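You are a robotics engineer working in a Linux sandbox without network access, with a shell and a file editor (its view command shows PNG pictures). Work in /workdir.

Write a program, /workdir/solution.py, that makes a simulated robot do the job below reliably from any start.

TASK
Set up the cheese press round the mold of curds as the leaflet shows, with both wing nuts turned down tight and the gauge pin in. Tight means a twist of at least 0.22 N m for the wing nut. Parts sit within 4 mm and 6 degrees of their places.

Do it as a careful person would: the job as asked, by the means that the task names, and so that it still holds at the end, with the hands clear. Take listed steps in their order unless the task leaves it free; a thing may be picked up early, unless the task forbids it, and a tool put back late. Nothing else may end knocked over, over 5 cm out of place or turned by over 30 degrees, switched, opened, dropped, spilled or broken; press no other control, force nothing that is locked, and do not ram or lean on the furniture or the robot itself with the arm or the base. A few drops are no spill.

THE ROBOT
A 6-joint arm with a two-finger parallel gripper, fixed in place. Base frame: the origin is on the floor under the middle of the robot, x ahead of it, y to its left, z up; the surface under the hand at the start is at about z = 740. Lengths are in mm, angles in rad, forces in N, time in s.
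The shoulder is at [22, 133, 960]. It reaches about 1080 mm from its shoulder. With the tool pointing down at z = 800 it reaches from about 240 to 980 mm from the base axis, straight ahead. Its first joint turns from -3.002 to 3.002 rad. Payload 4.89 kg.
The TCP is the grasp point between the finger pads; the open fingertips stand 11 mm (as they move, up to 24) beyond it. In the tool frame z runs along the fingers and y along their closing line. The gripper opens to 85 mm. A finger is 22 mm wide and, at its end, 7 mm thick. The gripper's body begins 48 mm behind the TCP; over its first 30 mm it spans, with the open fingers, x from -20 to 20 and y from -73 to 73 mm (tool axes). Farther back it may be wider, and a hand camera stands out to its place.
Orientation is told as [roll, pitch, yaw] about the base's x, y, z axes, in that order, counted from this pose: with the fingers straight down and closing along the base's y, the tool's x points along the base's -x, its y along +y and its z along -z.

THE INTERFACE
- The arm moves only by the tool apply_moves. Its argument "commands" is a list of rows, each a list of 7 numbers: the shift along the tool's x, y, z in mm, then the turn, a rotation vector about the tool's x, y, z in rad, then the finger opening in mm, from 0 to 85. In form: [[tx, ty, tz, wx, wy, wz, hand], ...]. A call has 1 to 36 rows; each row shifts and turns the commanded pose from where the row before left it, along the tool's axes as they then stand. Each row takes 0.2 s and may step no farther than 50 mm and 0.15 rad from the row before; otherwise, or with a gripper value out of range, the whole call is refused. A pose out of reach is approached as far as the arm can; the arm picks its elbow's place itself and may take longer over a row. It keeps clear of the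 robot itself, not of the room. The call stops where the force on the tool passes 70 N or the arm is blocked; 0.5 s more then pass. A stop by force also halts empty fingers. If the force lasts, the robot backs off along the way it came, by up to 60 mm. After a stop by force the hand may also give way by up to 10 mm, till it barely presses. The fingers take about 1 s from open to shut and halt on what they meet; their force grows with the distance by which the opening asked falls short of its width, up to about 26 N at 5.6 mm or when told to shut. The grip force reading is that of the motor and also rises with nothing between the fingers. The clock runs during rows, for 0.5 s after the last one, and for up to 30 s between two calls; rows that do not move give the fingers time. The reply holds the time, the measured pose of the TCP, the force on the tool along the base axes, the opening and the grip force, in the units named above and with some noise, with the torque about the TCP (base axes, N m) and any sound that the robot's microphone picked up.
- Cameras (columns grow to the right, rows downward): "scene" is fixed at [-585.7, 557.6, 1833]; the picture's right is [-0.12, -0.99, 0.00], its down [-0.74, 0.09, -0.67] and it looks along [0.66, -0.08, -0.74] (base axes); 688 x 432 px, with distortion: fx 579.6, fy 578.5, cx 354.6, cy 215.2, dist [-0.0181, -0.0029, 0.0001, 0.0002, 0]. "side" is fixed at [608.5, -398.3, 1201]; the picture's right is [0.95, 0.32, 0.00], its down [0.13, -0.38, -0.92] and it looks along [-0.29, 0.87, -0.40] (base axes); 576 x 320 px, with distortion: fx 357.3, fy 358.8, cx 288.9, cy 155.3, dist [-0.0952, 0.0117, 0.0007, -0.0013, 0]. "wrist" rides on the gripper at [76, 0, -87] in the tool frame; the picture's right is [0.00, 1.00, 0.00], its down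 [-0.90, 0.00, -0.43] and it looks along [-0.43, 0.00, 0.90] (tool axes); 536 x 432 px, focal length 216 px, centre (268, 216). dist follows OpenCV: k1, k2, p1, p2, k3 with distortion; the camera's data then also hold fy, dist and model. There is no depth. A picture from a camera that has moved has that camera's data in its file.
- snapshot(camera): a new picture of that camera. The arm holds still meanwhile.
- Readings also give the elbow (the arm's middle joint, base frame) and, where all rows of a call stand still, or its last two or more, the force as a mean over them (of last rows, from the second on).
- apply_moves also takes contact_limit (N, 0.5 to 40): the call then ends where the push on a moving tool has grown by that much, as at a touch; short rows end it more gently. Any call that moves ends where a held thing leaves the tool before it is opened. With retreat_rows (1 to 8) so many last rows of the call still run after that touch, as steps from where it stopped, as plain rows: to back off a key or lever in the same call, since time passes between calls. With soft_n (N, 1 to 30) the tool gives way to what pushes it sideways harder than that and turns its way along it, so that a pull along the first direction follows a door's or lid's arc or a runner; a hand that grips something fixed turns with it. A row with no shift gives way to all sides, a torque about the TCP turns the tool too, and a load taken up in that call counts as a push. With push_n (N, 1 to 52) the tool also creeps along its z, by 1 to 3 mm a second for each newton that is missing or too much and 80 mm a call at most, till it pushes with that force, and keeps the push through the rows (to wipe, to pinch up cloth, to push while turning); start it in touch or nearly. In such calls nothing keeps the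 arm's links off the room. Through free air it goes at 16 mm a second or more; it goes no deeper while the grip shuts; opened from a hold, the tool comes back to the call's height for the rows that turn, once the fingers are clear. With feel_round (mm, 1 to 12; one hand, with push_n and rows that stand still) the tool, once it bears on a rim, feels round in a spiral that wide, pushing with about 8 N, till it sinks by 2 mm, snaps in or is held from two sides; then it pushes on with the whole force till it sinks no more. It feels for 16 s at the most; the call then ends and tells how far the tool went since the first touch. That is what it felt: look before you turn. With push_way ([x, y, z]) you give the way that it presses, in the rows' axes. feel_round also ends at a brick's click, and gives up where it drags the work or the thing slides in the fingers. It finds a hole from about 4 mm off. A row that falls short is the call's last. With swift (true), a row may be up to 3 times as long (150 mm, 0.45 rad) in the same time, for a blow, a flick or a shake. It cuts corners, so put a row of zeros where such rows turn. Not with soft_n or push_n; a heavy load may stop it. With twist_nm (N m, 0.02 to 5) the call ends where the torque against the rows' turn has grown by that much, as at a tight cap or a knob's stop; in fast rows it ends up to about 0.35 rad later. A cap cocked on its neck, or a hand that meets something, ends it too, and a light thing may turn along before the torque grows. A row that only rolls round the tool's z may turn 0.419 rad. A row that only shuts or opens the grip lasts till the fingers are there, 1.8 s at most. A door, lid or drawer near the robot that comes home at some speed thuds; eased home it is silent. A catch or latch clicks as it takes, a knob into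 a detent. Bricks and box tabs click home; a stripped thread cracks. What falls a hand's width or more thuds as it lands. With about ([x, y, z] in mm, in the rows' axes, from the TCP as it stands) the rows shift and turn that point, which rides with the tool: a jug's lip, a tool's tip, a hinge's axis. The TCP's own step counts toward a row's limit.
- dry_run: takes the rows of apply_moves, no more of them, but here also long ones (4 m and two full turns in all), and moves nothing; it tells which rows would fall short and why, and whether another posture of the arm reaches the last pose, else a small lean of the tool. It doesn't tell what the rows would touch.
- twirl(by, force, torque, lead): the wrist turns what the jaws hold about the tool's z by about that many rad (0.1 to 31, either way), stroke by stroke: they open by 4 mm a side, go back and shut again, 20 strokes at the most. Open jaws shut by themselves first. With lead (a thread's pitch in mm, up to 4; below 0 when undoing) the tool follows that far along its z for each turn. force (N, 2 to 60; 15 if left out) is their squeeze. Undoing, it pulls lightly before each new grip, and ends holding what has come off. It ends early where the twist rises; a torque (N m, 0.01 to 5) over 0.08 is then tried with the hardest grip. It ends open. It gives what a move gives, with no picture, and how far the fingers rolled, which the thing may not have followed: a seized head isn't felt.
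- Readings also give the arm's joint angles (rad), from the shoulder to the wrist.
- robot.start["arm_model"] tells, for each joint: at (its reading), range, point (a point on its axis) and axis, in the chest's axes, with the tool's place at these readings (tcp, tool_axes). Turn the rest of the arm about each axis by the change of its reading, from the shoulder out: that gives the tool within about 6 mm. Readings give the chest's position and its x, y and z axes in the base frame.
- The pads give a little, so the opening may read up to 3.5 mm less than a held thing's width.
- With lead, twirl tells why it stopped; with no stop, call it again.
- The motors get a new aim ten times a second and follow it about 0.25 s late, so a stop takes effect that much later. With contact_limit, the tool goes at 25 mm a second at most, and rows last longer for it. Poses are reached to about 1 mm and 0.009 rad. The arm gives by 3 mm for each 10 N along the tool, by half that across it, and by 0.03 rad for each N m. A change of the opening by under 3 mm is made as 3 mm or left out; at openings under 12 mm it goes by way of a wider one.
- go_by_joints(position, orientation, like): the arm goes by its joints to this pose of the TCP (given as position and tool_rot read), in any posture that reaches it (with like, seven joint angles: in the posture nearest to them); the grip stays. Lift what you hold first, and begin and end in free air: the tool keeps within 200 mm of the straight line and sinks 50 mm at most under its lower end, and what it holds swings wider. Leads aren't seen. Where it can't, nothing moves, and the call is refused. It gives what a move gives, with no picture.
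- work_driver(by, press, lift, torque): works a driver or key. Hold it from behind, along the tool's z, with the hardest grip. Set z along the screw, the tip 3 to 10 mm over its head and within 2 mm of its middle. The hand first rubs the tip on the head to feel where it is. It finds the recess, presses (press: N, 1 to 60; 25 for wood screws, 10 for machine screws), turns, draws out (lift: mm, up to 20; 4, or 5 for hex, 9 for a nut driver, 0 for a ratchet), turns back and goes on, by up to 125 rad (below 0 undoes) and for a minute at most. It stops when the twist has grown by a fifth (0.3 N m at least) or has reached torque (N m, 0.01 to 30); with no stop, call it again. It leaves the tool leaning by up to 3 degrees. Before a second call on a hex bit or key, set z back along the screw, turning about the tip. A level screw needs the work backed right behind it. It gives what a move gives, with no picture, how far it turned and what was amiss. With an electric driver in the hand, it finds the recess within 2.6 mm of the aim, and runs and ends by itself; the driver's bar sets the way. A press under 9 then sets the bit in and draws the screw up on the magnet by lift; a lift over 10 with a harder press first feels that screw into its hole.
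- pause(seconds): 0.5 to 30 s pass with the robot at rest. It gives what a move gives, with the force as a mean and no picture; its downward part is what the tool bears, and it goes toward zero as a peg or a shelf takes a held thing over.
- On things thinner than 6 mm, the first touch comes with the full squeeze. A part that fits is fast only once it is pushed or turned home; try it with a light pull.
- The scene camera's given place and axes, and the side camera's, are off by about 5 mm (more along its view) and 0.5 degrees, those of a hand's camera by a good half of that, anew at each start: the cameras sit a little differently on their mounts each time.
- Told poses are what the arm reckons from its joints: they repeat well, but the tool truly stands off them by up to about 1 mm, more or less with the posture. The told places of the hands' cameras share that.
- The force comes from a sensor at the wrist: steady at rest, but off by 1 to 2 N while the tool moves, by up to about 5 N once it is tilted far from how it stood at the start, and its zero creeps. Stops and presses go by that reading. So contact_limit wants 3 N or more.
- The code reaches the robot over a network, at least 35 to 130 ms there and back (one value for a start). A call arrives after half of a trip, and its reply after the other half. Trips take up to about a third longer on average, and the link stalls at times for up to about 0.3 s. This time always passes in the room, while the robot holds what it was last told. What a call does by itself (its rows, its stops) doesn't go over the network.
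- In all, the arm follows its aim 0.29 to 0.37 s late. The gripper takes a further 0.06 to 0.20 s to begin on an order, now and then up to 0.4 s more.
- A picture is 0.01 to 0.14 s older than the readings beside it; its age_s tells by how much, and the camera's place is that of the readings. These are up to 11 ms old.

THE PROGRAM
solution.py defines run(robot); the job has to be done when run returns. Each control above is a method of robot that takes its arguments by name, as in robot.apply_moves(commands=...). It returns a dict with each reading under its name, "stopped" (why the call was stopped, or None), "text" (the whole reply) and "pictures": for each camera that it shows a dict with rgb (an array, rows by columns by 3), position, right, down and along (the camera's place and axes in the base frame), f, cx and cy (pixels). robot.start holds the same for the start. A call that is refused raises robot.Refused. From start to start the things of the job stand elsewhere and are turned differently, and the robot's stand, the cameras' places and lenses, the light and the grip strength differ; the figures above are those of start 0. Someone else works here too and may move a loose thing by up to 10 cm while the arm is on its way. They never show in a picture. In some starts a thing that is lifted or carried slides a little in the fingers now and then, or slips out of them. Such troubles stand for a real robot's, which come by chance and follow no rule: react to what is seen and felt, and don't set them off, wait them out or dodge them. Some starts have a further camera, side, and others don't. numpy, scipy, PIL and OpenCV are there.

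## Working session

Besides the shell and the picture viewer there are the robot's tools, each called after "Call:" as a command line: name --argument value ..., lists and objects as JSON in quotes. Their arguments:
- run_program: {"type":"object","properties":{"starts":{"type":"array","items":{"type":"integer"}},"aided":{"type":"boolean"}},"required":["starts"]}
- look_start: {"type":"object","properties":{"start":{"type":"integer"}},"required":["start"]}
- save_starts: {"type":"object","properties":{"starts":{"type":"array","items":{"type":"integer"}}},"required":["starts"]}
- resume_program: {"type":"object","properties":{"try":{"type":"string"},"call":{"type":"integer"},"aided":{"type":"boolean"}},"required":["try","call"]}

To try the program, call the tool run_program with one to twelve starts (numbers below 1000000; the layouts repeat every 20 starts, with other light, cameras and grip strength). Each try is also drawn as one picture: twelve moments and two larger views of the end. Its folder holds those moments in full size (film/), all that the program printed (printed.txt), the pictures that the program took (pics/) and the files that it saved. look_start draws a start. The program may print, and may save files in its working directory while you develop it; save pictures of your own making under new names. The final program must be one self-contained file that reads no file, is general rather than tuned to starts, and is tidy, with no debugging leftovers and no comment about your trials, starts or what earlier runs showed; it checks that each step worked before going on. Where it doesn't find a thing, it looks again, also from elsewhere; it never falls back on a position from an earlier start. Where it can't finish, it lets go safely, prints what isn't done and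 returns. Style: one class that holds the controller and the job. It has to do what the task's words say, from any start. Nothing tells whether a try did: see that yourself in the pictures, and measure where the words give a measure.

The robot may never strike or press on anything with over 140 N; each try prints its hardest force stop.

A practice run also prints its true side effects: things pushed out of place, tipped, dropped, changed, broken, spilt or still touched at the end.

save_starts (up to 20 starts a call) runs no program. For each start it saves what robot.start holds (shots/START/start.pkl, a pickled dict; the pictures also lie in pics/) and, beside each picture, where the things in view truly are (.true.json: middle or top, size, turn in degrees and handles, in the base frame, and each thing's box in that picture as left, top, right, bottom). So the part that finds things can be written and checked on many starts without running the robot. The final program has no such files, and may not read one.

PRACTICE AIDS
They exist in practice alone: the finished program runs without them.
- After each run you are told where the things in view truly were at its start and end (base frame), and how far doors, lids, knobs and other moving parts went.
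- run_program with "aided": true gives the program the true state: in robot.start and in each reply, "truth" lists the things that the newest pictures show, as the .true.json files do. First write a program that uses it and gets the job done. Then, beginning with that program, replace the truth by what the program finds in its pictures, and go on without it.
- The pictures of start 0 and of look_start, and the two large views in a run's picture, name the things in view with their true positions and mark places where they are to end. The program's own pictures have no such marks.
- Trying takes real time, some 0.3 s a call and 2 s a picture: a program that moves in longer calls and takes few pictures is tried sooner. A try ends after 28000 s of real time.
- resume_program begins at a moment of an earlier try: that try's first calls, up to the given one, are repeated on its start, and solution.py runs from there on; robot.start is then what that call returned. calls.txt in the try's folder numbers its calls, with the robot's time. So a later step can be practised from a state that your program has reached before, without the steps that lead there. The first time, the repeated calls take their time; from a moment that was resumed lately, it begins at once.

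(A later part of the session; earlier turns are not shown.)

```bash
cd /workdir && cat src/7_hands.py; cat devlib.py tdev.py show.sh rv.py
```

```text
    # ------------------------------------------------------------------------ taking things

    def grasps(self, thing):
        """The free ways to take a thing, best first."""
        everything, found = self.obstacles(thing), []
        points = everything[np.linalg.norm(everything - thing.pose[:3, 3], axis=1) < 260]
        small = thing.kind in SMALL
        for way, twist in product(PINCHES[thing.kind], np.radians(np.arange(-180, 180, 15)) if small else [0]):
            frame = thing.pose @ way.frame @ pose(axes=turn(twist * Y))
            slope = np.arcsin(np.clip(frame[2, 1], -1, 1))
            skew = np.clip(slope, -0.33, 0.33) if thing.kind == "nut" and way.direct else 0.0
            axes = turn(skew * unit(np.cross(Z, frame[:3, 1]))) @ frame[:3, :3]
            lean = angle_between(axes[:, 2], -Z)
            lying_nut = thing.kind == "nut" and way.direct and thing.pose[2, 2] < 0.5
            if lean > (0.14 if lying_nut else 0.85) or small and abs(slope - skew) > 0.45:
                continue
            if lying_nut:
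                axes = swing(axes[:, 2], -Z) @ axes
            for aside, play in product((0, 4, -4) if small else [0], (12, 7)):
                beyond = way.depth + way.width / 2 * abs(np.sin(skew))
                tool = pose(frame[:3, 3] - axes @ (aside, 0, fingertip(way.width) - beyond), axes)
                openings = (way.width, way.width + play)
                short = max(0, 0.6 - min(self.headroom(tool, w) for w in openings)) / np.cos(lean)
                if short > way.depth - 0.3:
                    continue
                tool = tool @ pose(-short * Z)
                gap = min(self.clearance(tool @ pose(-back * Z), openings[1], points) for back in (0, 20))
                if gap > 1.0:
                    cost = (lean + 0.7 * abs(twist) * way.direct + 0.25 * max(0, 3 - way.depth + short)
                            + 0.2 * max(0, 6 - gap) + 0.03 * max(0, 18 - gap) + 0.03 * abs(aside) + 0.15 * (play < 12)
                            + 0.02 * abs(way.frame[0, 3]) * (thing.kind in BARS)
                            + 0.05 * angle_between(-axes[:, 0], tool[:3, 3] * (1, 1, 0))
                            + sum(abs((tool - other) * (20, 20, 20, 1)).max() < 5 for other in self.failed))
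                    found.append(SimpleNamespace(tool=tool, width=way.width, opening=openings[1],
                                                 direct=way.direct, cost=cost))
        for grasp in sorted(found, key=lambda grasp: grasp.cost):
            before = grasp.tool @ pose(-STANDOFF * Z)
            if (self.clearance(before, grasp.opening, points) > 1.0
                    and all(self.arm_is_free(self.posture(tool), everything) for tool in (grasp.tool, before))):
                yield grasp

    def pick(self, thing, grasp):
        """Takes a thing, after a last look at it, and lifts it a little."""
        self.failed.append(grasp.tool)
        self.opening = grasp.opening
        self.travel(grasp.tool @ pose(-STANDOFF * Z))
        views = self.among([self.view()], thing.pose[:3, 3], thing)
        frame = fit(thing.part, thing.pose, views, (2, 2, 0.1, 0.01, 0.01, 0.03))
        if agreement(thing.part, frame, views) < 0.25 or flat_distance(frame[:3, 3], thing.pose[:3, 3]) > 3:
            raise Setback(f"the {thing.kind} is no longer where it was")
        goal, thing.pose = frame @ inverse(thing.pose) @ grasp.tool, frame
        self.reach(goal, grasp)
        self.set_fingers(grasp.width - 9)
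        if not -3.6 < self.reading["grip_width"] - grasp.width < 2.5:
            raise Setback(f"the {thing.kind} is not properly between the fingers")
        tool = self.tool()
        squared = pose(tool[:3, 3], swing(tool[:3, 1], goal[:3, 1]) @ tool[:3, :3])
        self.held, self.grip, self.width = thing, inverse(squared) @ frame, self.reading["grip_width"]
        self.grip[1, 3] = (inverse(goal) @ frame)[1, 3]
        if self.feel(30 * Z, 10.0, 15.0):
            if self.holding():
                self.glide(tool)
                self.let_go()
            raise Setback(f"the {thing.kind} doesn't come along")
        self.failed.pop()

    def reach(self, goal, grasp):
        """Brings the open fingers gently round a thing; where they have to go low, they feel for the floor."""
        room, shut = self.headroom(goal, grasp.opening), self.headroom(goal, grasp.width)
        low = shut < 1.5
        if not self.feel(carry(goal, -9 * Z) - self.tool()[:3, 3], 3.0, 5.0):
            self.align(goal @ pose(-7 * Z))
            touched = self.feel(7 * goal[:3, 2]) or low and self.feel(-(room + 3) * Z)
            if (goal[:3, 3] - self.tool()[:3, 3]) @ goal[:3, 2] < 2.5:
                if touched or low:
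                    self.shift((room - shut + 0.5) * Z)
                return
        raise Setback("something is in the way of the fingers")

    def take(self, step):
        """Gets a step's part into the fingers, in a grip from which it can be put in its place."""
        for _ in range(4):
            thing = self.find(step.kind)
            grasps, slot = list(islice(self.grasps(thing), 40)), self.slot(step)
            if not grasps:
                self.things = self.others(thing) + [thing]
                raise Setback(f"the {thing.kind} can't be got at")
            for grasp in [grasp for grasp in grasps if grasp.direct][:12]:
                if self.placings(thing, inverse(grasp.tool) @ thing.pose, grasp.width, slot):
                    return self.pick(thing, grasp)
            self.pick(thing, grasps[0])
            self.lay_aside()
        raise Setback(f"no grip on the {step.kind} would do")

    def let_go(self, play=12.0, back=35.0):
        """Opens the fingers and draws them back."""
        thing, tool = self.held, self.tool()
        thing.pose = tool @ self.grip
        self.held = self.grip = None
        self.set_fingers(self.width + play)
        self.shift(-back * tool[:3, 2], 12.0)

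    def lay_aside(self):
        """Lays the held thing on a free spot of the mat, where it is easy to take again."""
        thing, points = self.held, self.obstacles()
        now = self.tool() @ self.grip
        axis = now[:3, 2]
        upright = axis[2] > 0.8 or axis[2] < -0.8 and thing.kind in REVERSIBLE or thing.kind not in SMALL
        axes = swing(axis, Z * np.sign(axis[2]) if upright else axis * (1, 1, 0)) @ now[:3, :3]
        margin = min(thing.part.radius + 25, 140)
        spots = chart(self.mat.pose, (420 - margin, 160 - margin), 20.0).cells.reshape(-1, 3)
        room = cKDTree(points[:, :2]).query(spots[:, :2])[0] - thing.part.radius
        merit = np.minimum(room, 70) - 0.03 * np.linalg.norm(spots - now[:3, 3], axis=1)
        for spot, swerve in product(spots[np.argsort(-merit)[:30]], (0, 0.8, -0.8, 1.6, -1.6, 2.4, -2.4, 3.1)):
            front = (axes @ inverse(self.grip)[:3, :3])[:, 0] if upright else axes[:, 2]
            laid = pose(spot, turn((heading(-spot) - heading(front) + swerve) * Z) @ axes)
            tool = shifted(laid, (spot[2] - carry(laid, thing.part.skin)[:, 2].min()) * Z) @ inverse(self.grip)
            over = shifted(tool, (10 + max(0, -self.headroom(tool, self.width))) * Z)
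            if (self.clearance(tool, self.width + 12, points, self.grip) > 8
                    and self.arm_is_free(self.posture(tool), points) and self.way_to(over)):
                self.travel(over)
                self.feel(-16 * Z)
                self.shift(Z)
                return self.let_go()
        raise Setback(f"no free spot for the {thing.kind}")

    # ------------------------------------------------------------------------ putting things in place

    def slot(self, step):
        """Where a step's part is to sit: as near the middle as the things that guide it allow."""
        guides = self.known(step.guide)
        if step.guide == "rod":
            guides = [make_thing("rod", self.base.pose @ pose((x, 0, ROD_TOP)))
                      for x in ([step.x] if step.x else [-ROD_X, ROD_X])]
        ideal = self.base.pose @ pose((step.x, 0, step.height))
        off = (np.mean([guide.pose[:3, 3] for guide in guides], axis=0) - ideal[:3, 3]) * (1, 1, 0)
        off -= unit(off) * min(0.5, np.linalg.norm(off))
        return SimpleNamespace(pose=shifted(ideal, off), drop=step.drop, guides=guides)

    def placings(self, thing, grip, width, slot):
        """Tool poses that bring a thing in this grip down to a slot, best first.

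        Each comes with how far above its seat the thing has to be let go.
        """
        points, found = self.obstacles(thing), []
        spins = (0, np.pi) if thing.kind in BARS else np.radians(np.arange(0, 360, 15))
        flips = (0, np.pi) if thing.kind in REVERSIBLE else (0,)
        for spin, flip in product(spins, flips):
            tool = slot.pose @ pose(axes=turn(spin * Z) @ turn(flip * X)) @ inverse(grip)
            joints = self.posture(tool) if tool[2, 2] < 0.25 else None
            if joints is None or self.posture(shifted(tool, (slot.drop + HOVER) * Z)) is None:
                continue
            for short in np.arange(0, max(1, slot.drop - 22), 3.0):
                raised = shifted(tool, short * Z)
                gap = min(self.clearance(raised, w, points) for w in (width, width + 12))
                if gap > 0.8 and self.arm_is_free(arm_joints(self.arm, raised, joints), points):
                    cost = (0.03 * short + 0.05 * max(0, 10 - gap) + angle_between(tool[:3, 2], -Z)
                            + 0.1 * np.abs(joints - self.joints()).max() + np.cos(joints[4]) ** 2)
                    found.append(SimpleNamespace(tool=tool, short=short, cost=cost))
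                    break
        return sorted(found, key=lambda placing: placing.cost)

    def study_grip(self, view):
        """How the held thing sits in the fingers, and whether it has slid there."""
        part, frame, views = self.held.part, view.tool @ self.grip, [behind(view, [], 1)]
        axes = view.tool[:3, :3]
        kept = fit(part, frame, views, (1.0, 0.3, 0.1, 0.01, 0.01, 0.01), axes)
        shifts, rough = grid(12, 1.0)[:, [0, 2, 1]] @ axes.T, []
        for angle in np.arange(-0.5, 0.51, 0.1):
            swung = view.tool @ pose(axes=turn(angle * Y)) @ self.grip
            swung = shifted(swung, (frame - swung)[:3, 3] * (self.held.kind in SMALL))
            scores = sweep(part, swung, views, shifts, 1.3) - 0.004 * np.linalg.norm(shifts, axis=1)
            rough.append((scores.max() - 0.05 * abs(angle), shifted(swung, shifts[scores.argmax()])))
        slid = fit(part, max(rough, key=lambda item: item[0])[1], views, (3, 0.3, 3, 0.01, 0.1, 0.01), axes)
        has_slid = agreement(part, slid, views) > agreement(part, kept, views) + 0.12
        return inverse(view.tool) @ (slid if has_slid else kept), has_slid

    def study_slot(self, slot, view):
        """Corrects a slot by the edges that are to guide the held thing, as seen from above."""
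        was, now = [guide.pose[:3, 3] for guide in slot.guides], []
        for guide in slot.guides:
            views = self.among([view], guide.pose[:3, 3], self.base, guide)
            frame = fit(guide.part, guide.pose, views, (1, 1, 0.05, 1e-3, 1e-3, 0.003))
            trusted = view.tool[2, 2] < -0.7 and agreement(guide.part, frame, views) > 0.3
            now.append((frame if trusted else guide.pose)[:3, 3])
        spin = heading(now[-1] - now[0]) - heading(was[-1] - was[0]) if len(now) > 1 else 0.0
        slot.pose = nudged(slot.pose, np.r_[np.mean(now, 0) - np.mean(was, 0), 0, 0, spin])

    def shows_press(self, view):
        """Whether a view shows the base and all that is on it where they were."""
        stack = [self.base] + [thing for thing in self.things if thing.step]
        return sum(evidence(thing.part, thing.pose, self.among([view], thing.pose[:3, 3], thing))
                   for thing in stack) > 0

    def aim(self, step):
        """Carries the held thing over its slot; returns that slot and the placing that fits what is seen."""
        thing, followed = self.held, False
        for _ in range(4):
            slot = self.slot(step)
            placing = next(iter(self.placings(thing, self.grip, self.width, slot)), None)
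            if placing is None:
                break
            own = inverse(slot.pose) @ placing.tool @ self.grip
            hover = shifted(placing.tool, (slot.drop + HOVER) * Z + 32 * placing.tool[:3, 1] * (thing.kind in BARS))
            over_rods = self.base.pose[2, 3] + ROD_TOP + 15 - carry(hover @ self.grip, thing.part.skin)[:, 2].min()
            for lift in (over_rods, 0) if over_rods > 15 else (0,):
                self.travel(shifted(hover, lift * Z))
                view = self.view()
                grip, has_slid = self.study_grip(view)
                if has_slid:
                    self.grip = grip
                    break
                if not followed and not self.shows_press(view):
                    self.follow_base()
                    followed = True
                    break
            else:
                self.study_slot(slot, view)
                self.grip, placing.tool = grip, slot.pose @ own @ inverse(grip)
                return slot, placing
        raise Setback(f"the {thing.kind} can't be brought to its place")

    def tap(self, seated, start, end):
        """Comes down over a pose, from one height above it toward another, till it touches.

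        Returns the height that is left, and the way that the touch has pushed the hand aside.
        """
        rise = seated[2, 3] + start - self.tool()[2, 3]
        if rise > 1:
            self.shift(rise * Z)
        self.align(shifted(seated, start * Z))
        tool, force, depths = self.tool(), self.force(), [1]
        while depths[-1] < start - end - 0.5:
            depths.append(depths[-1] + (2 if 8 < depths[-1] < start - end - 8 else 1))
        self.send([shifted(tool, -depth * Z) for depth in depths], contact_limit=4.0)
        aside = (self.tool() - tool)[:3, 3] + 0.15 * (self.force() - force)
        return self.tool()[2, 3] - seated[2, 3], aside[:2]

    def lower(self, slot, placing):
        """Feels the held thing's way down to its seat, by taps at the likeliest places."""
        kind, seated = self.held.kind, placing.tool
        rim, end, enough = slot.drop, placing.short or -1.5, placing.short + min(2, slot.drop / 2)
        self.align(shifted(seated, (rim + 12) * Z))
        if kind == "nut":       # it sinks so little that the rod's tip has to be felt first
            rim = self.tap(shifted(seated, 4.5 * seated[:3, 1]), rim + 6, rim - 7)[0]
            end, enough = rim - 5, rim - 2
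        spins = np.array([-1, 0, 1] if kind in BARS else [0])
        taps = np.vstack([grid(3.3, 1.0) + (*(seated[:2, 3].round() - seated[:2, 3]), spin) for spin in spins])
        holes = np.vstack([grid(3.6, 0.5) + spin * Z for spin in np.unique(np.r_[spins, spins / 2])])
        apart = holes - taps[:, None]
        misses = np.linalg.norm(apart[..., :2], axis=2) + 0.8 * abs(apart[..., 2])
        chances = np.exp(-0.5 * ((holes / (1.3, 1.3, 0.7)) ** 2).sum(1))
        start, tried, patience = rim + 4, [], 6
        while len(tried) < 24 and patience:
            best = (np.exp(-(misses / 0.9) ** 2) @ chances).argmax()
            tool = nudged(seated, np.r_[taps[best, :2], 0, 0, 0, taps[best, 2] * SMALLEST[5]])
            left, aside = self.tap(tool, start, end)
            if left <= enough or not self.holding():
                return
            tried.append((left, tool))
            chances *= 1 - 0.95 * np.exp(-(misses[best] / 1.0) ** 4)
            if np.linalg.norm(aside) > 0.45:
                chances *= np.where(apart[best, :, :2] @ aside > 0, 1, 0.3)
            if rim - left > min(slot.drop / 4, 4):
                chances *= np.where(misses[best] < 1.7, 1, 0.02)
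            patience -= patience < 6 or rim - left > min(slot.drop / 4, 4) or slot.drop < 4
            start = min(left + 4, rim + 4)
        if patience == 6:
            raise Setback(f"the {kind} doesn't go in")
        self.tap(min(tried, key=lambda item: item[0])[1], start, end)

    def check(self, thing, slot):
        """Looks whether a thing that was let go has come to rest in its slot."""
        place = slot.pose[:3, 3]
        views = self.among(self.look_at(place, ((0, 55), (0, -55))), place, thing)
        if not views:
            raise Setback(f"the {thing.kind} can't be looked at")
        spins = np.arange(0, np.pi, 0.26) if thing.kind == "nut" else [0]
        seat = pose(place, levelled(thing.pose)[:3, :3])
        fits = [fit(thing.part, seat @ pose(axes=turn(spin * Z)), views, (1.5, 1.5, 0.7, 0.02, 0.02, 0.3))
                for spin in spins]
        caught = [fit(thing.part, shifted(seat, z * Z), views, (2, 2, 2, 0.1, 0.1, 0.3))
                  for z in np.arange(6, slot.drop + 4, 4.0)]
        scores = [agreement(thing.part, frame, views) for frame in fits] + [
            agreement(thing.part, frame, views) - 0.1 for frame in caught]
        thing.pose = (fits + caught)[np.argmax(scores)]
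        off = thing.pose[:3, 3] - place
        if max(scores) < 0.3 or np.hypot(*off[:2]) > 3 or abs(off[2]) > 3:
            raise Setback(f"the {thing.kind} is not in its place")
        thing.pose = levelled(shifted(thing.pose, -off[2] * Z))

    def install(self, step):
        """Does one of the leaflet's steps."""
        self.take(step)
        thing = self.held
        slot, placing = self.aim(step)
        self.lower(slot, placing)
        self.let_go()
        self.check(thing, slot)
        thing.step, thing.turned = step, 0.0
        if thing.kind == "nut":
            self.turn_down(thing)

import pickle,time,os,numpy as np,cv2
NAMES={'cheese press base':'base','whey dish':'dish','curd mold':'mold','follower disc':'follower','pusher block':'pusher','press bar':'press bar','top bar':'top bar','spring seat':'seat','press spring':'spring','brass collar':'collar','gauge pin':'pin','wing nut':'nut'}
np.set_printoptions(precision=2,suppress=True,linewidth=200)
def log(*a):
    with open('log.txt','a') as f: print(*a,file=f)
class Spy:
    def __init__(s,robot,n=0): s.r=robot; s.n=n; s.start=robot.start; s.Refused=robot.Refused; s.truth=robot.start.get('truth'); s.shots=[]; s.quiet=False
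    def __getattr__(s,name):
        f=getattr(s.r,name)
        def call(**k):
            r=f(**k); s.n+=1
            if r.get('truth'): s.truth=r['truth']
            if name!='snapshot' and 'position' in r:
                o={a:b for a,b in k.items() if a!='commands'}
                s.last=r
                log('  #%d R%.0f %s n=%d %s t=%.0f p=%s r=%s F=%s M=%s w=%.1f g=%.0f j6=%.2f %s %s'%(s.n,time.time()-T0,name[:5],len(k.get('commands',[])),o or '',r['clock'],np.array(r['position']),np.degrees(r['tool_rot']).round(1),np.array(r['ft_force']),np.array(r['torque']),r['grip_width'],r['grip_force'],r['joint angles'][-1],r['stopped'] or '',{a:b for a,b in r.items() if a not in('clock','position','tool_rot','ft_force','torque','grip_width','grip_force','joint angles','elbow','chest position','chest axes','stopped','text','pictures','truth','mean force',"joints allow a turn about the tool's z of") and not a.startswith('stopped')} or ''))
            elif name=='snapshot': log('  #%d R%.0f snap %s'%(s.n,time.time()-T0,k['camera']))
            return r
        return call
def save(c,name,**extra):
    d={k:v for k,v in vars(c).items() if k!='robot'}
    pickle.dump((d,c.robot.n,extra,os.getcwd()),open('/workdir/ck/%s.pkl'%name,'wb')); print('ck',name,c.robot.n)
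def load(cls,robot,name):
    d,n,extra,cwd=pickle.load(open('/workdir/ck/%s.pkl'%name,'rb'))
    c=cls.__new__(cls); vars(c).update(d); c.robot=Spy(robot,n); return c,extra
def tru(c,kind):
    return [(x['centre'],x['yaw'],x['tilt']) for x in c.robot.truth if NAMES.get(x['name'])==kind]

import sys,functools,traceback
def brief(v):
    if isinstance(v,(float,np.floating)): return '%.2f'%v
    if isinstance(v,(list,tuple)): return '('+' '.join(brief(x) for x in v)+')'
    return str(v).replace('\n','')
def watch(cls,spec,G):
    """log expressions over the locals of methods when they return or raise"""
    M=sys.monitoring; M.use_tool_id(3,'dev'); codes={}
    def report(name,frame,ret,how=''):
        L=dict(G,**dict(frame.f_locals),ret=ret,tru=tru); out=[]
        for e in spec[name].split(';'):
            try: out.append(brief(eval(e,L)))
            except Exception as x: out.append('?')
        log('#%d'%L['self'].robot.n,name+how,*out)
    def on_return(code,off,ret): report(codes[code],sys._getframe(1),ret)
    M.register_callback(3,M.events.PY_RETURN,on_return)
    for name in spec:
        f=getattr(cls,name); codes[f.__code__]=name; M.set_local_events(3,f.__code__,M.events.PY_RETURN)
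        def wrap(f=f,name=name):
            @functools.wraps(f)
            def g(*a,**k):
                try: return f(*a,**k)
                except Exception as e:
                    tb=e.__traceback__.tb_next
                    report(name,tb.tb_frame,None,' FAILED[%s]'%e); raise
            return g
        setattr(cls,name,wrap())
def near_truth(c,thing):
    ts=tru(c,thing.kind) if c.robot.truth else []
    if not ts: return '-'
    t=min(ts,key=lambda t:np.linalg.norm(np.array(t[0])-thing.pose[:3,3]))
    return 'err%s T%s'%((thing.pose[:3,3]-t[0]).round(1),t[2])
SPEC={
 'calibrate_camera':'self.table;self.base.pose[:3,3];self.mount_error[:3,3];[agreement(self.base.part,self.base.pose,[v]) for v in views]',
 'survey':'self.missing(LARGE+SMALL);[(t.kind,near_truth(self,t)) for t in self.things if t.kind in LARGE+SMALL]',
 'follow_base':'seen;ret',
 'scan':'place;self.missing(LARGE+SMALL)',
 'find':'kind;ret.seen;ret.evidence;ret.pose[:3,3];"axis";ret.pose[2,2];near_truth(self,ret)',
 'take':'step.kind;len(grasps);grasp.direct;grasp.cost',
 'pick':'thing.kind;"z";grasp.tool[:3,2];"seen";agreement(thing.part,frame,views);"w";grasp.width;self.reading["grip_width"];"grip";self.grip[:3,3]',
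 'reach':'room;shut;touched;self.tool()[:3,3]-goal[:3,3]',
 'lay_aside':'thing.kind;spot;upright',
 'study_grip':'self.held.kind;has_slid;agreement(part,kept,views);agreement(part,slid,views);(inverse(view.tool)@kept-self.grip)[:3,3];(inverse(view.tool)@slid-self.grip)[:3,3];np.degrees(rotvec(inverse(view.tool)@slid@inverse(self.grip)))',
 'study_slot':'agreement(guide.part,frame,views);np.array(now)-np.array(was)',
 'shows_press':'ret;sum(evidence(t.part,t.pose,self.among([view],t.pose[:3,3],t)) for t in stack)',
 'aim':'thing.kind;placing.short;placing.tool[:3,2]',
 'tap':'seated[:2,3];start;end;ret',
 'check':'thing.kind;max(scores[:len(fits)]);max(scores[len(fits):]+[0]);off;carry(inverse(self.base.pose),thing.pose[:3,3]);near_truth(self,thing)',
 'stroke':'first;angle;twist;nut.turned;stiff',
 'turn_down':'there;nut.tight;near_truth(self,nut)',
 'recover':'',
 'advance':'step.kind;self.reading["clock"];time.time()-T0;time.process_time()',
}
T0=time.time()
def drive(G,robot,ck=None,prepare=None,spec={},limit=6300,most=14):
    """run the job with logging and a checkpoint after each step; ck resumes from one"""
    cls=G['CheesePress']; G=dict(G,near_truth=near_truth,time=time,T0=T0)
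    watch(cls,dict(SPEC,**spec),G)
    advance=cls.advance; tag=os.path.basename(os.getcwd()).replace('start',''); trouble=[]
    def stepped(c):
        if time.time()-T0>limit or len(trouble)>=most: raise TimeoutError
        try: advance(c)
        except Exception as e:
            trouble.append(e)
            if not isinstance(e,G['Setback']): log(traceback.format_exc()); print('BUG',repr(e))
            raise G['Setback'](str(e))
        keep(c,'%s_%d'%(tag,c.robot.n))
    cls.advance=stepped
    if ck:
        c,_=load(cls,robot,ck); c.reading=robot.start if 'position' in robot.start else c.reading
        for t in c.things+[c.mat]: t.part=G['PARTS'][t.kind]
    else: c=cls(Spy(robot))
    if prepare: prepare(c)
    try: c.work()
    except TimeoutError: print('CUT OFF at',c.steps_left()[0].kind)
    print('real %.0f s, cpu %.0f s, setbacks'%(time.time()-T0,time.process_time()),[str(e)[:60] for e in trouble])
def keep(c,name):
    d={k:v for k,v in vars(c).items() if k!='robot'}
    d['reading']={k:v for k,v in d['reading'].items() if k!='pictures'}
    pickle.dump((d,c.robot.n,{},os.getcwd()),open('/workdir/ck/%s.pkl'%name,'wb'))
import sys; sys.path.insert(0,"/workdir")
import devlib
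def run(robot):
    devlib.drive(globals(),robot)
#!/bin/bash
# show.sh run [pattern]: the log without plain moves
grep -v '^  #' runs/$1*/log.txt | cut -c1-200
"""reload pictures of a run with the calibration of a checkpoint"""
from viz import *
import viz
np.set_printoptions(precision=2,suppress=True,linewidth=200)
def pic(path):
    j=json.load(open(path+'.json')); j['rgb']=cv2.imread(path+'.png')[:,:,::-1].copy(); return j
def state(name):
    d,n,extra,cwd=pickle.load(open('/workdir/ck/%s.pkl'%name,'rb'))
    c=CheesePress.__new__(CheesePress); vars(c).update(d); return c
def vw(c,path,w=85):
    c.reading=dict(c.reading,grip_width=w); return c.view(pic(path))
```

```bash
cd /workdir && ./show.sh 025_start29 | head -150
```

```text
#13 calibrate_camera 739.32 [536.93 495.78 777.32] [ 1.51  2.28 -2.3 ] (0.80 0.85 0.78 0.75)
#13 survey FAILED[the mat is nowhere to be seen] (dish mold follower press bar top bar pusher seat spring collar nut pin) ()
#13 advance FAILED[the mat is nowhere to be seen] dish 32.70 85.73 9.53
#15 recover ?
#28 calibrate_camera 739.62 [536.99 495.75 777.62] [-1.06  1.88 -2.49] (0.82 0.84 0.76 0.68)
#42 scan [694.   398.65 745.62] (spring collar nut)
#46 scan [664.8  266.36 745.62] (spring nut)
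#50 scan [594.56 134.44 745.62] (nut)
#54 scan [280.95 846.6  745.62] (nut)
#60 scan [685.09  78.72 745.62] (nut)
#64 scan [984.67 260.27 745.62] (nut)
#68 scan [703.87 568.66 745.62] (nut)
#72 scan [557.73 505.75 739.59] (nut)
#76 scan [475.1  418.73 739.89] (nut)
#80 scan [470.7  588.38 739.51] (nut)
#84 scan [562.12 336.1  739.97] (nut)
#88 scan [388.08 501.36 739.8 ] (nut)
#92 scan [553.33 675.4  739.22] (nut)
#96 scan [392.47 331.71 740.18] (nut)
#100 scan [383.68 671.01 739.43] (nut)
#104 scan [479.49 249.08 740.26] (nut)
#108 scan [305.45 414.34 740.09] (nut)
#112 scan [301.06 583.98 739.72] (nut)
#116 scan [814.4  427.52 739.47] (nut)
#120 scan [466.31 758.03 739.13] (nut)
#124 scan [218.43 496.96 740.01] ()
#124 survey () ((dish err[-0.1 -0.1 -2.3] T0) (mold err[-0.1 -0.2  0.5] T0) (follower err[ 0.2  0.8 -0.7] T16) (press bar err[-0.1 -0.1 -1.2] T0) (top bar err[ 0.4  1.3 -2.2] T0) (pusher err[0.8 0.3 1
#124 advance dish 376.30 839.11 170.82
#130 find dish 0.51 310.67 [408.71 688.63 755.1 ] axis 1.00 err[ 2.7 -1.4 -7.9] T0
#136 reach FAILED[something is in the way of the fingers] 9.39 9.67 True [-0.46  0.37  6.99]
#136 pick FAILED[something is in the way of the fingers] dish z [ 0.05 -0.   -1.  ] seen 0.48 w 4 15.60 grip ?
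#136 take FAILED[something is in the way of the fingers] dish 40 True 0.08
#136 advance FAILED[something is in the way of the fingers] dish 398.40 890.71 174.29
#138 recover ?
#144 find dish 0.48 265.66 [409.3  688.6  753.78] axis 1.00 err[ 3.3 -1.4 -9.2] T0
#150 reach FAILED[something is in the way of the fingers] 6.65 7.04 True [-0.9   0.39  8.85]
#150 pick FAILED[something is in the way of the fingers] dish z [ 0.07 -0.01 -1.  ] seen 0.47 w 4 15.90 grip ?
#150 take FAILED[something is in the way of the fingers] dish 40 True 0.09
#150 advance FAILED[something is in the way of the fingers] dish 424.30 968.62 178.26
#152 recover ?
#158 find dish 0.49 279.38 [408.97 688.1  755.15] axis 1.00 err[ 3.  -0.9 -7.8] T0
#164 reach 16.24 16.61 False [-0.33 -0.1  -0.86]
#166 pick dish z [ 0.06 -0.02 -1.  ] seen 0.38 w 4 2.70 grip [-0.08 63.5  22.99]
#166 take dish 40 True 0.10
#168 study_grip dish False 0.53 0.57 [ 0.08 -0.83  0.02] [ 0.25 -0.65 -1.04] [-0.96 -3.42 -0.01]
#168 shows_press True 719.78
#170 study_grip dish False 0.53 0.59 [ 0.02 -0.62 -0.01] [ 0.2  -0.66 -1.21] [-0.71 -3.49 -0.01]
#170 shows_press True 96.28
#170 study_slot 0.69 [[ 1.45  0.1  -0.02]]
#170 aim dish 0.00 [ 0.02  0.   -1.  ]
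#175 tap [592. 527.] 7 -1.50 (-0.72 [-0.04  0.43])
#181 check dish 0.65 0.53 [ 1.02  0.37 -0.39] [ 1.41  2.08 11.68] err[ 1.5  0.2 -0.7] T0
#181 advance dish 477.10 1113.60 184.45
#187 find mold 0.49 164.72 [266.61 732.33 779.05] axis 1.00 err[ 1.6  0.3 -4.9] T0
#193 reach 50.82 50.88 False [-0.23 -0.22 -0.29]
#195 pick mold z [-0.  0. -1.] seen 0.49 w 4 3.90 grip [-0.66 43.5  36.62]
#195 take mold 40 True 0.00
#197 study_grip mold False 0.40 0.43 [-0.16  0.32 -0.03] [ 0.48 -0.81 -3.51] [ 1.26  0.03 -0.  ]
#197 shows_press True 1159.14
#199 study_grip mold False 0.46 0.43 [ 0.07  0.35 -0.05] [ 0.22 -0.1  -2.7 ] [ 0.6  -0.08  0.  ]
#199 shows_press True 476.52
#199 study_slot 0.60 [[-1.44 -0.74 -0.  ]]
#199 aim mold 0.00 [-0.01 -0.03 -1.  ]
#203 tap [549. 454.] 7 -1.50 (-1.90 [-0.75  0.12])
#209 check mold 0.76 0.65 [0.21 1.15 0.04] [-0.03  1.04 37.  ] err[ 0.8  0.6 -0.4] T0
#209 advance mold 522.30 1229.77 188.51
#215 find follower 0.70 198.59 [285.91 458.4  763.8 ] axis 0.96 err[ 0.9 -0.6 -1.2] T16
#221 reach 19.22 18.21 False [-0.59 -0.57 -0.26]
#223 pick follower z [ 0.18  0.2  -0.96] seen 0.61 w 25 26.10 grip [-0.89  0.   21.48]
#223 take follower 40 True 0.29
#225 study_grip follower False 0.57 0.60 [ 0.5  -1.43  0.  ] [ 0.38 -1.42  2.05] [ 0.48 -3.02  0.  ]
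#225 shows_press True 1269.49
#227 study_grip follower False 0.56 0.58 [ 0.69 -1.32 -0.02] [ 0.47 -1.44  1.96] [ 0.6  -3.09  0.  ]
#227 shows_press True 950.78
#227 study_slot 0.65 [[-0.66 -1.33  0.  ]]
#227 aim follower 0.00 [-0.03  0.02 -1.  ]
#232 tap [536. 495.] 29 -1.50 (0.49 [-0.53  0.54])
#238 check follower 0.70 0.57 [-0.19  1.27 -0.65] [-0.58 -0.15 58.7 ] err[ 0.6  0.1 -0.7] T0
#238 advance follower 566.00 1340.05 191.44
#244 find pusher 0.74 122.23 [163.36 602.13 770.4 ] axis 1.00 err[ 0.4 -0.9 -0.6] T0
#250 reach 34.82 32.01 False [-0.21 -0.24 -0.73]
#252 pick pusher z [-0.02  0.   -1.  ] seen 0.71 w 54 54.00 grip [-0.36  0.   22.05]
#252 take pusher 40 True 0.04
#254 study_grip pusher False 0.65 0.46 [ 0.32 -1.85  0.07] [-6.16 -0.15  6.73] [ -0.13 -23.5   -0.03]
#254 shows_press True 1290.17
#256 study_grip pusher False 0.70 0.47 [ 0.24 -1.88  0.09] [-6.46 -0.11  7.06] [  0.01 -22.88   0.  ]
#256 shows_press True 883.22
#256 study_slot 0.64 [[-0.34  0.34  0.  ]]
#256 aim pusher 0.00 [ 0. -0. -1.]
#260 tap [535. 496.] 23 -1.50 (-0.06 [-0.49  0.  ])
#266 check pusher 0.73 0.62 [-0.68  0.5   0.11] [-1.42 -0.16 73.  ] err[ 1.  -0.3 -0.4] T0
#266 advance pusher 608.70 1463.49 193.77
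#272 find press bar 0.85 431.70 [484.62 364.95 759.54] axis 1.00 err[ 0.6 -1.  -0.5] T0
#277 reach 14.53 13.43 False [-0.26 -0.19 -0.03]
#279 pick press bar z [ 0.    0.02 -1.  ] seen 0.88 w 34 33.90 grip [-0.13  0.   17.9 ]
#279 take press bar 20 True 0.27
#281 study_grip press bar False 0.67 0.43 [ 0.05 -1.85  0.03] [ -4.77  -0.05 -10.44] [0.   2.47 0.36]
#281 shows_press True 432.10
#281 study_slot 0.45 [[-1.38 -0.93  0.  ] [-1.64 -1.2   0.  ]]
#281 aim press bar 0.00 [-0.02 -0.   -1.  ]
#286 tap [537. 496.] 88 -1.50 (54.78 [-0.56  0.76])
#290 tap [537. 497.] 58.78 -1.50 (53.98 [0.31 0.66])
#293 tap [537. 497.] 57.98 -1.50 (56.38 [0.1  0.25])
#297 tap [538. 497.] 60.38 -1.50 (55.08 [ 0.61 -0.05])
#300 tap [538. 497.] 59.08 -1.50 (58.48 [ 0.48 -0.03])
#303 tap [538. 496.] 62.48 -1.50 (62.08 [0.16 0.27])
#307 tap [537. 497.] 66.08 -1.50 (63.78 [0.29 0.6 ])
#313 check FAILED[the press bar is not in its place] press bar 0.11 0.54 [ 2.8  -1.42 41.13] [  2.66  -0.93 141.13] err[ 0.4 -2.6  2.8] T5
#313 advance FAILED[the press bar is not in its place] press bar 685.40 1864.57 199.20
#315 recover ?
#321 find press bar 0.79 369.27 [538.57 495.14 915.22] axis 1.00 err[ 0.6 -0.9 -0.8] T5
#327 reach 132.35 130.73 False [ 0.4   0.51 -0.49]
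#329 pick press bar z [ 0.04 -0.05 -1.  ] seen 0.81 w 34 33.90 grip [-0.1   0.   17.35]
#329 take press bar 20 True 0.14
#331 study_grip press bar False 0.70 0.45 [ 0.45 -1.92  0.02] [ -0.73  -0.15 -10.54] [-0.07 -1.41 -0.13]
#331 shows_press True 461.25
#331 study_slot 0.33 [[-0.7  -0.91  0.  ] [-1.36 -1.23  0.  ]]
#331 aim press bar 0.00 [-0.01 -0.01 -1.  ]
#336 tap [538. 496.] 88 -1.50 (-0.36 [-0.53 -0.32])
#342 check press bar 0.81 0.71 [ 2.28 -0.22 -0.76] [  1.79  -0.02 100.  ] err[ 0.4 -0.4 -0.4] T0
#342 advance press bar 736.90 2027.51 202.89
#348 find seat 0.66 63.30 [751.71 308.04 754.48] axis 0.96 err[ 0.7 -1.  -1.5] T0
#353 reach 9.26 8.23 False [-0.31 -0.38  1.75]
#355 pick seat z [ 0.03  0.   -1.  ] seen 0.56 w 25.60 26.10 grip [ 0.23 -0.   20.8 ]
#355 take seat 40 True 0.26
#357 study_grip seat False 0.38 0.44 [ 0.35 -1.33  0.01] [  7.7   -0.47 -12.51] [-0.02 26.09 -0.  ]
#357 shows_press True 1063.36
#357 study_slot 0.17 [[0. 0. 0.]]
#357 aim seat 3.00 [-0.19 -0.19 -0.96]
#362 tap [608. 434.] 72 3.00 (65.30 [ 0.66 -0.5 ])
#366 tap [609. 433.] 69.30 3.00 (61.10 [-0.56 -0.56])
#370 tap [608. 433.] 65.10 3.00 (59.20 [ 0.35 -0.57])
#373 tap [608. 432.] 63.20 3.00 (59.10 [-0.24  0.01])
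#377 tap [609. 432.] 63.10 3.00 (59.70 [-0.65  0.27])
#380 tap [608. 432.] 63.70 3.00 (59.00 [-0.45  0.02])
#384 tap [608. 433.] 63.00 3.00 (61.50 [-0.19 -0.23])
#387 tap [608. 432.] 65.50 3.00 (58.80 [-0.1   0.02])
#393 check seat 0.69 0.60 [ 0.88 -1.58  0.34] [ 96.74  -0.5  112.  ] err[ 0.2 -0.8 -0.4] T0
#393 advance seat 813.80 2378.11 209.05
#399 find seat 0.63 59.28 [695.4  394.84 756.51] axis 0.90 err[ 1.4 -0.2  0.5] T0
#404 reach FAILED[something is in the way of the fingers] 5.39 5.57 True [ 0.33 -1.71  5.31]
#404 pick FAILED[something is in the way of the fingers] seat z [-0.07  0.24 -0.97] seen 0.41 w 25.60 38.10 grip ?
#404 take FAILED[something is in the way of the fingers] seat 40 True 0.56
#404 advance FAILED[something is in the way of the fingers] seat 841.60 2437.48 216.84
#406 recover ?
#412 find seat 0.63 58.41 [695.33 394.8  756.35] axis 0.92 err[ 1.3 -0.2  0.4] T0
#418 reach FAILED[something is in the way of the fingers] 2.07 2.78 True [-1.17 -3.09  8.61]
#418 pick FAILED[something is in the way of the fingers] seat z [ 0.14  0.37 -0.92] seen 0.41 w 25.60 38.10 grip ?
#418 take FAILED[something is in the way of the fingers] seat 40 True 0.59
#418 advance FAILED[something is in the way of the fingers] seat 874.40 2545.87 225.66
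```

```bash
cd /workdir && ls runs/025_start29 runs/025_start29/pics | head -60; ls ck; cat viz.py; cat mont.py
```

```text
runs/025_start29:
calls.txt
film
film.png
log.txt
pics
printed.txt
solution.py

runs/025_start29/pics:
000_scene.json
000_scene.png
000_side.json
000_side.png
000_wrist.json
000_wrist.png
002_scene.json
002_scene.png
005_wrist.json
005_wrist.png
008_wrist.json
008_wrist.png
010_wrist.json
010_wrist.png
013_wrist.json
013_wrist.png
022_scene.json
022_scene.png
025_wrist.json
025_wrist.png
028_wrist.json
028_wrist.png
030_wrist.json
030_wrist.png
033_wrist.json
033_wrist.png
040_wrist.json
040_wrist.png
042_wrist.json
042_wrist.png
044_wrist.json
044_wrist.png
047_wrist.json
047_wrist.png
049_wrist.json
049_wrist.png
052_wrist.json
052_wrist.png
054_wrist.json
054_wrist.png
057_wrist.json
057_wrist.png
059_wrist.json
059_wrist.png
062_wrist.json
062_wrist.png
064_wrist.json
064_wrist.png
067_wrist.json
067_wrist.png
021_637.pkl
021_664.pkl
025_20_111.pkl
025_20_139.pkl
025_20_424.pkl
025_20_452.pkl
025_20_481.pkl
025_20_507.pkl
025_20_580.pkl
025_21_132.pkl
025_21_160.pkl
025_21_192.pkl
025_21_221.pkl
025_29_124.pkl
025_29_181.pkl
025_29_209.pkl
025_29_238.pkl
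025_29_266.pkl
025_29_342.pkl
025_29_393.pkl
a17.pkl
b17.pkl
c17.pkl
collar_2.pkl
dish_2.pkl
follower_2.pkl
mold_2.pkl
nut1_2.pkl
nut2_2.pkl
nut2held_2.pkl
pressbar_2.pkl
pusher_2.pkl
seat_2.pkl
spring_2.pkl
tight_2.pkl
topbar_2.pkl
from core import *
import core,pickle,json,glob
from mont import mont
a_=0.4307;b_=np.sqrt(1-a_*a_)
NOMINAL=pose([76.3,.4,-85.5],np.array([[0,-b_,-a_],[1,0,0],[0,-a_,b_]]))
def view_of(p,err,opening=85):
    cam=told_camera(p); tool=cam@inverse(NOMINAL)
    v=make_view(p,cam@err,[([s for i,s in enumerate(hand(opening+0)) if i not in(1,2)],tool)]); v.tool=tool; return v
def draw(v,items,centre=None,half=40,s=5,edges=False,gamma=0.7,text=None):
    if centre is None: centre=items[0][1][:3,3]
    c=project(v,np.array(centre,float)); x0,y0=(c-half).round().astype(int)
    im=np.asarray(v.picture['rgb'])[:,:,::-1]
    im=cv2.warpAffine(np.ascontiguousarray(im),np.array([[s,0,-x0*s],[0,s,-y0*s]],float),(int(2*half*s),int(2*half*s)),flags=cv2.INTER_CUBIC)
    im=(255*(im/255.)**gamma).astype(np.uint8)
    if edges:
        for p,w in zip(v.places,v.weights):
            q=((p-(x0,y0))*s).round().astype(int)
            if (q>=0).all() and (q<len(im)).all(): cv2.circle(im,tuple(map(int,q)),1,(0,int(255*w),255),-1)
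    for part,f in items:
        _,px,n=outline(part,f,v)
        if len(px)==0: continue
        w=match(v,px,n,.8)[1]
        for p,ww in zip(px,w): cv2.circle(im,tuple(map(int,((p-(x0,y0))*s).round())),1,(0,255,0) if ww>.4 else (255,0,255),-1)
    if text: cv2.putText(im,text,(3,14),0,0.45,(0,255,255),1)
    return im
NAMES={'cheese press base':'base','whey dish':'dish','curd mold':'mold','follower disc':'follower','pusher block':'pusher','press bar':'press bar','top bar':'top bar','spring seat':'seat','press spring':'spring','brass collar':'collar','gauge pin':'pin','wing nut':'nut'}
def dataset(path,n=8,fw=4):
    d=pickle.load(open(path+'/shots.pkl','rb'))
    d['truth']=[dict(x,kind=NAMES[x['name']]) for x in d['truth'] if x['name'] in NAMES]
    m=np.array([inverse(pose(p['reading']['position'],tool_axes(*p['reading']['tool_rot'][::-1])))@told_camera(p) for p in d['shots']]).mean(0)
    NOMINAL[:]=pose(m[:3,3],Rotation.from_matrix(m[:3,:3]).as_matrix())
    d['views']=[view_of(p,np.eye(4)) for p in d['shots']]
    for v in d['views']: v.tag=v.picture['tag']
    d['things']=[SimpleNamespace(kind=x['kind'],part=PARTS[x['kind']],pose=pose(np.array(x['centre'])-(75*Z if x['kind']=='base' else 0),turn(Z*np.radians(x['yaw'])))) for x in d['truth']]
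    d['err']=calibrate(d['views'][:n],[t for t in d['things'] if t.kind in('base','press bar','top bar')],fw)
    for v in d['views'][n:]: v.camera=v.camera@d['err']
    return d
def hough(frame,views,rs,zs):
    H=np.zeros((len(zs),len(rs)))
    for i,z in enumerate(zs):
        for j,r in enumerate(rs):
            part=SimpleNamespace(solids=[],edges=circle(r,z,max(r/7,1)),step=2)
            H[i,j]=agreement(part,frame,views,0.5)
    return H
def top(v,frame,xr,yr,res=1.0):
    Xg,Yg=np.meshgrid(np.arange(*xr,res),np.arange(yr[1],yr[0],-res))
    P=carry(frame,np.stack([Xg,Yg,0*Xg],-1)); uv=project(v,P).astype(np.float32)
    im=cv2.remap(np.asarray(v.picture['rgb'])[:,:,::-1].copy(),uv[...,0],uv[...,1],cv2.INTER_CUBIC)
    m=visible(v,P.reshape(-1,3)).reshape(Xg.shape)
    return im,m,np.linalg.norm(P-v.camera[:3,3],axis=-1)
import cv2,numpy as np,glob,sys
def mont(files,out,cols=4,crop=None,s=1.0,label=True):
    ims=[]
    for x in files:
        im=cv2.imread(x) if isinstance(x,str) else x
        if crop: im=im[crop[1]:crop[3],crop[0]:crop[2]]
        im=cv2.resize(im,None,fx=s,fy=s,interpolation=cv2.INTER_CUBIC if s>1 else cv2.INTER_AREA)
        if label and isinstance(x,str): cv2.putText(im,x.split('/')[-1][:-4],(3,14),0,0.5,(0,255,255),1)
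        ims.append(im)
    h=max(i.shape[0] for i in ims);w=max(i.shape[1] for i in ims)
    ims=[cv2.copyMakeBorder(i,0,h-i.shape[0],0,w-i.shape[1],0) for i in ims]
    while len(ims)%cols: ims.append(np.zeros_like(ims[0]))
    cv2.imwrite(out,np.vstack([np.hstack(ims[i:i+cols]) for i in range(0,len(ims),cols)]))
```

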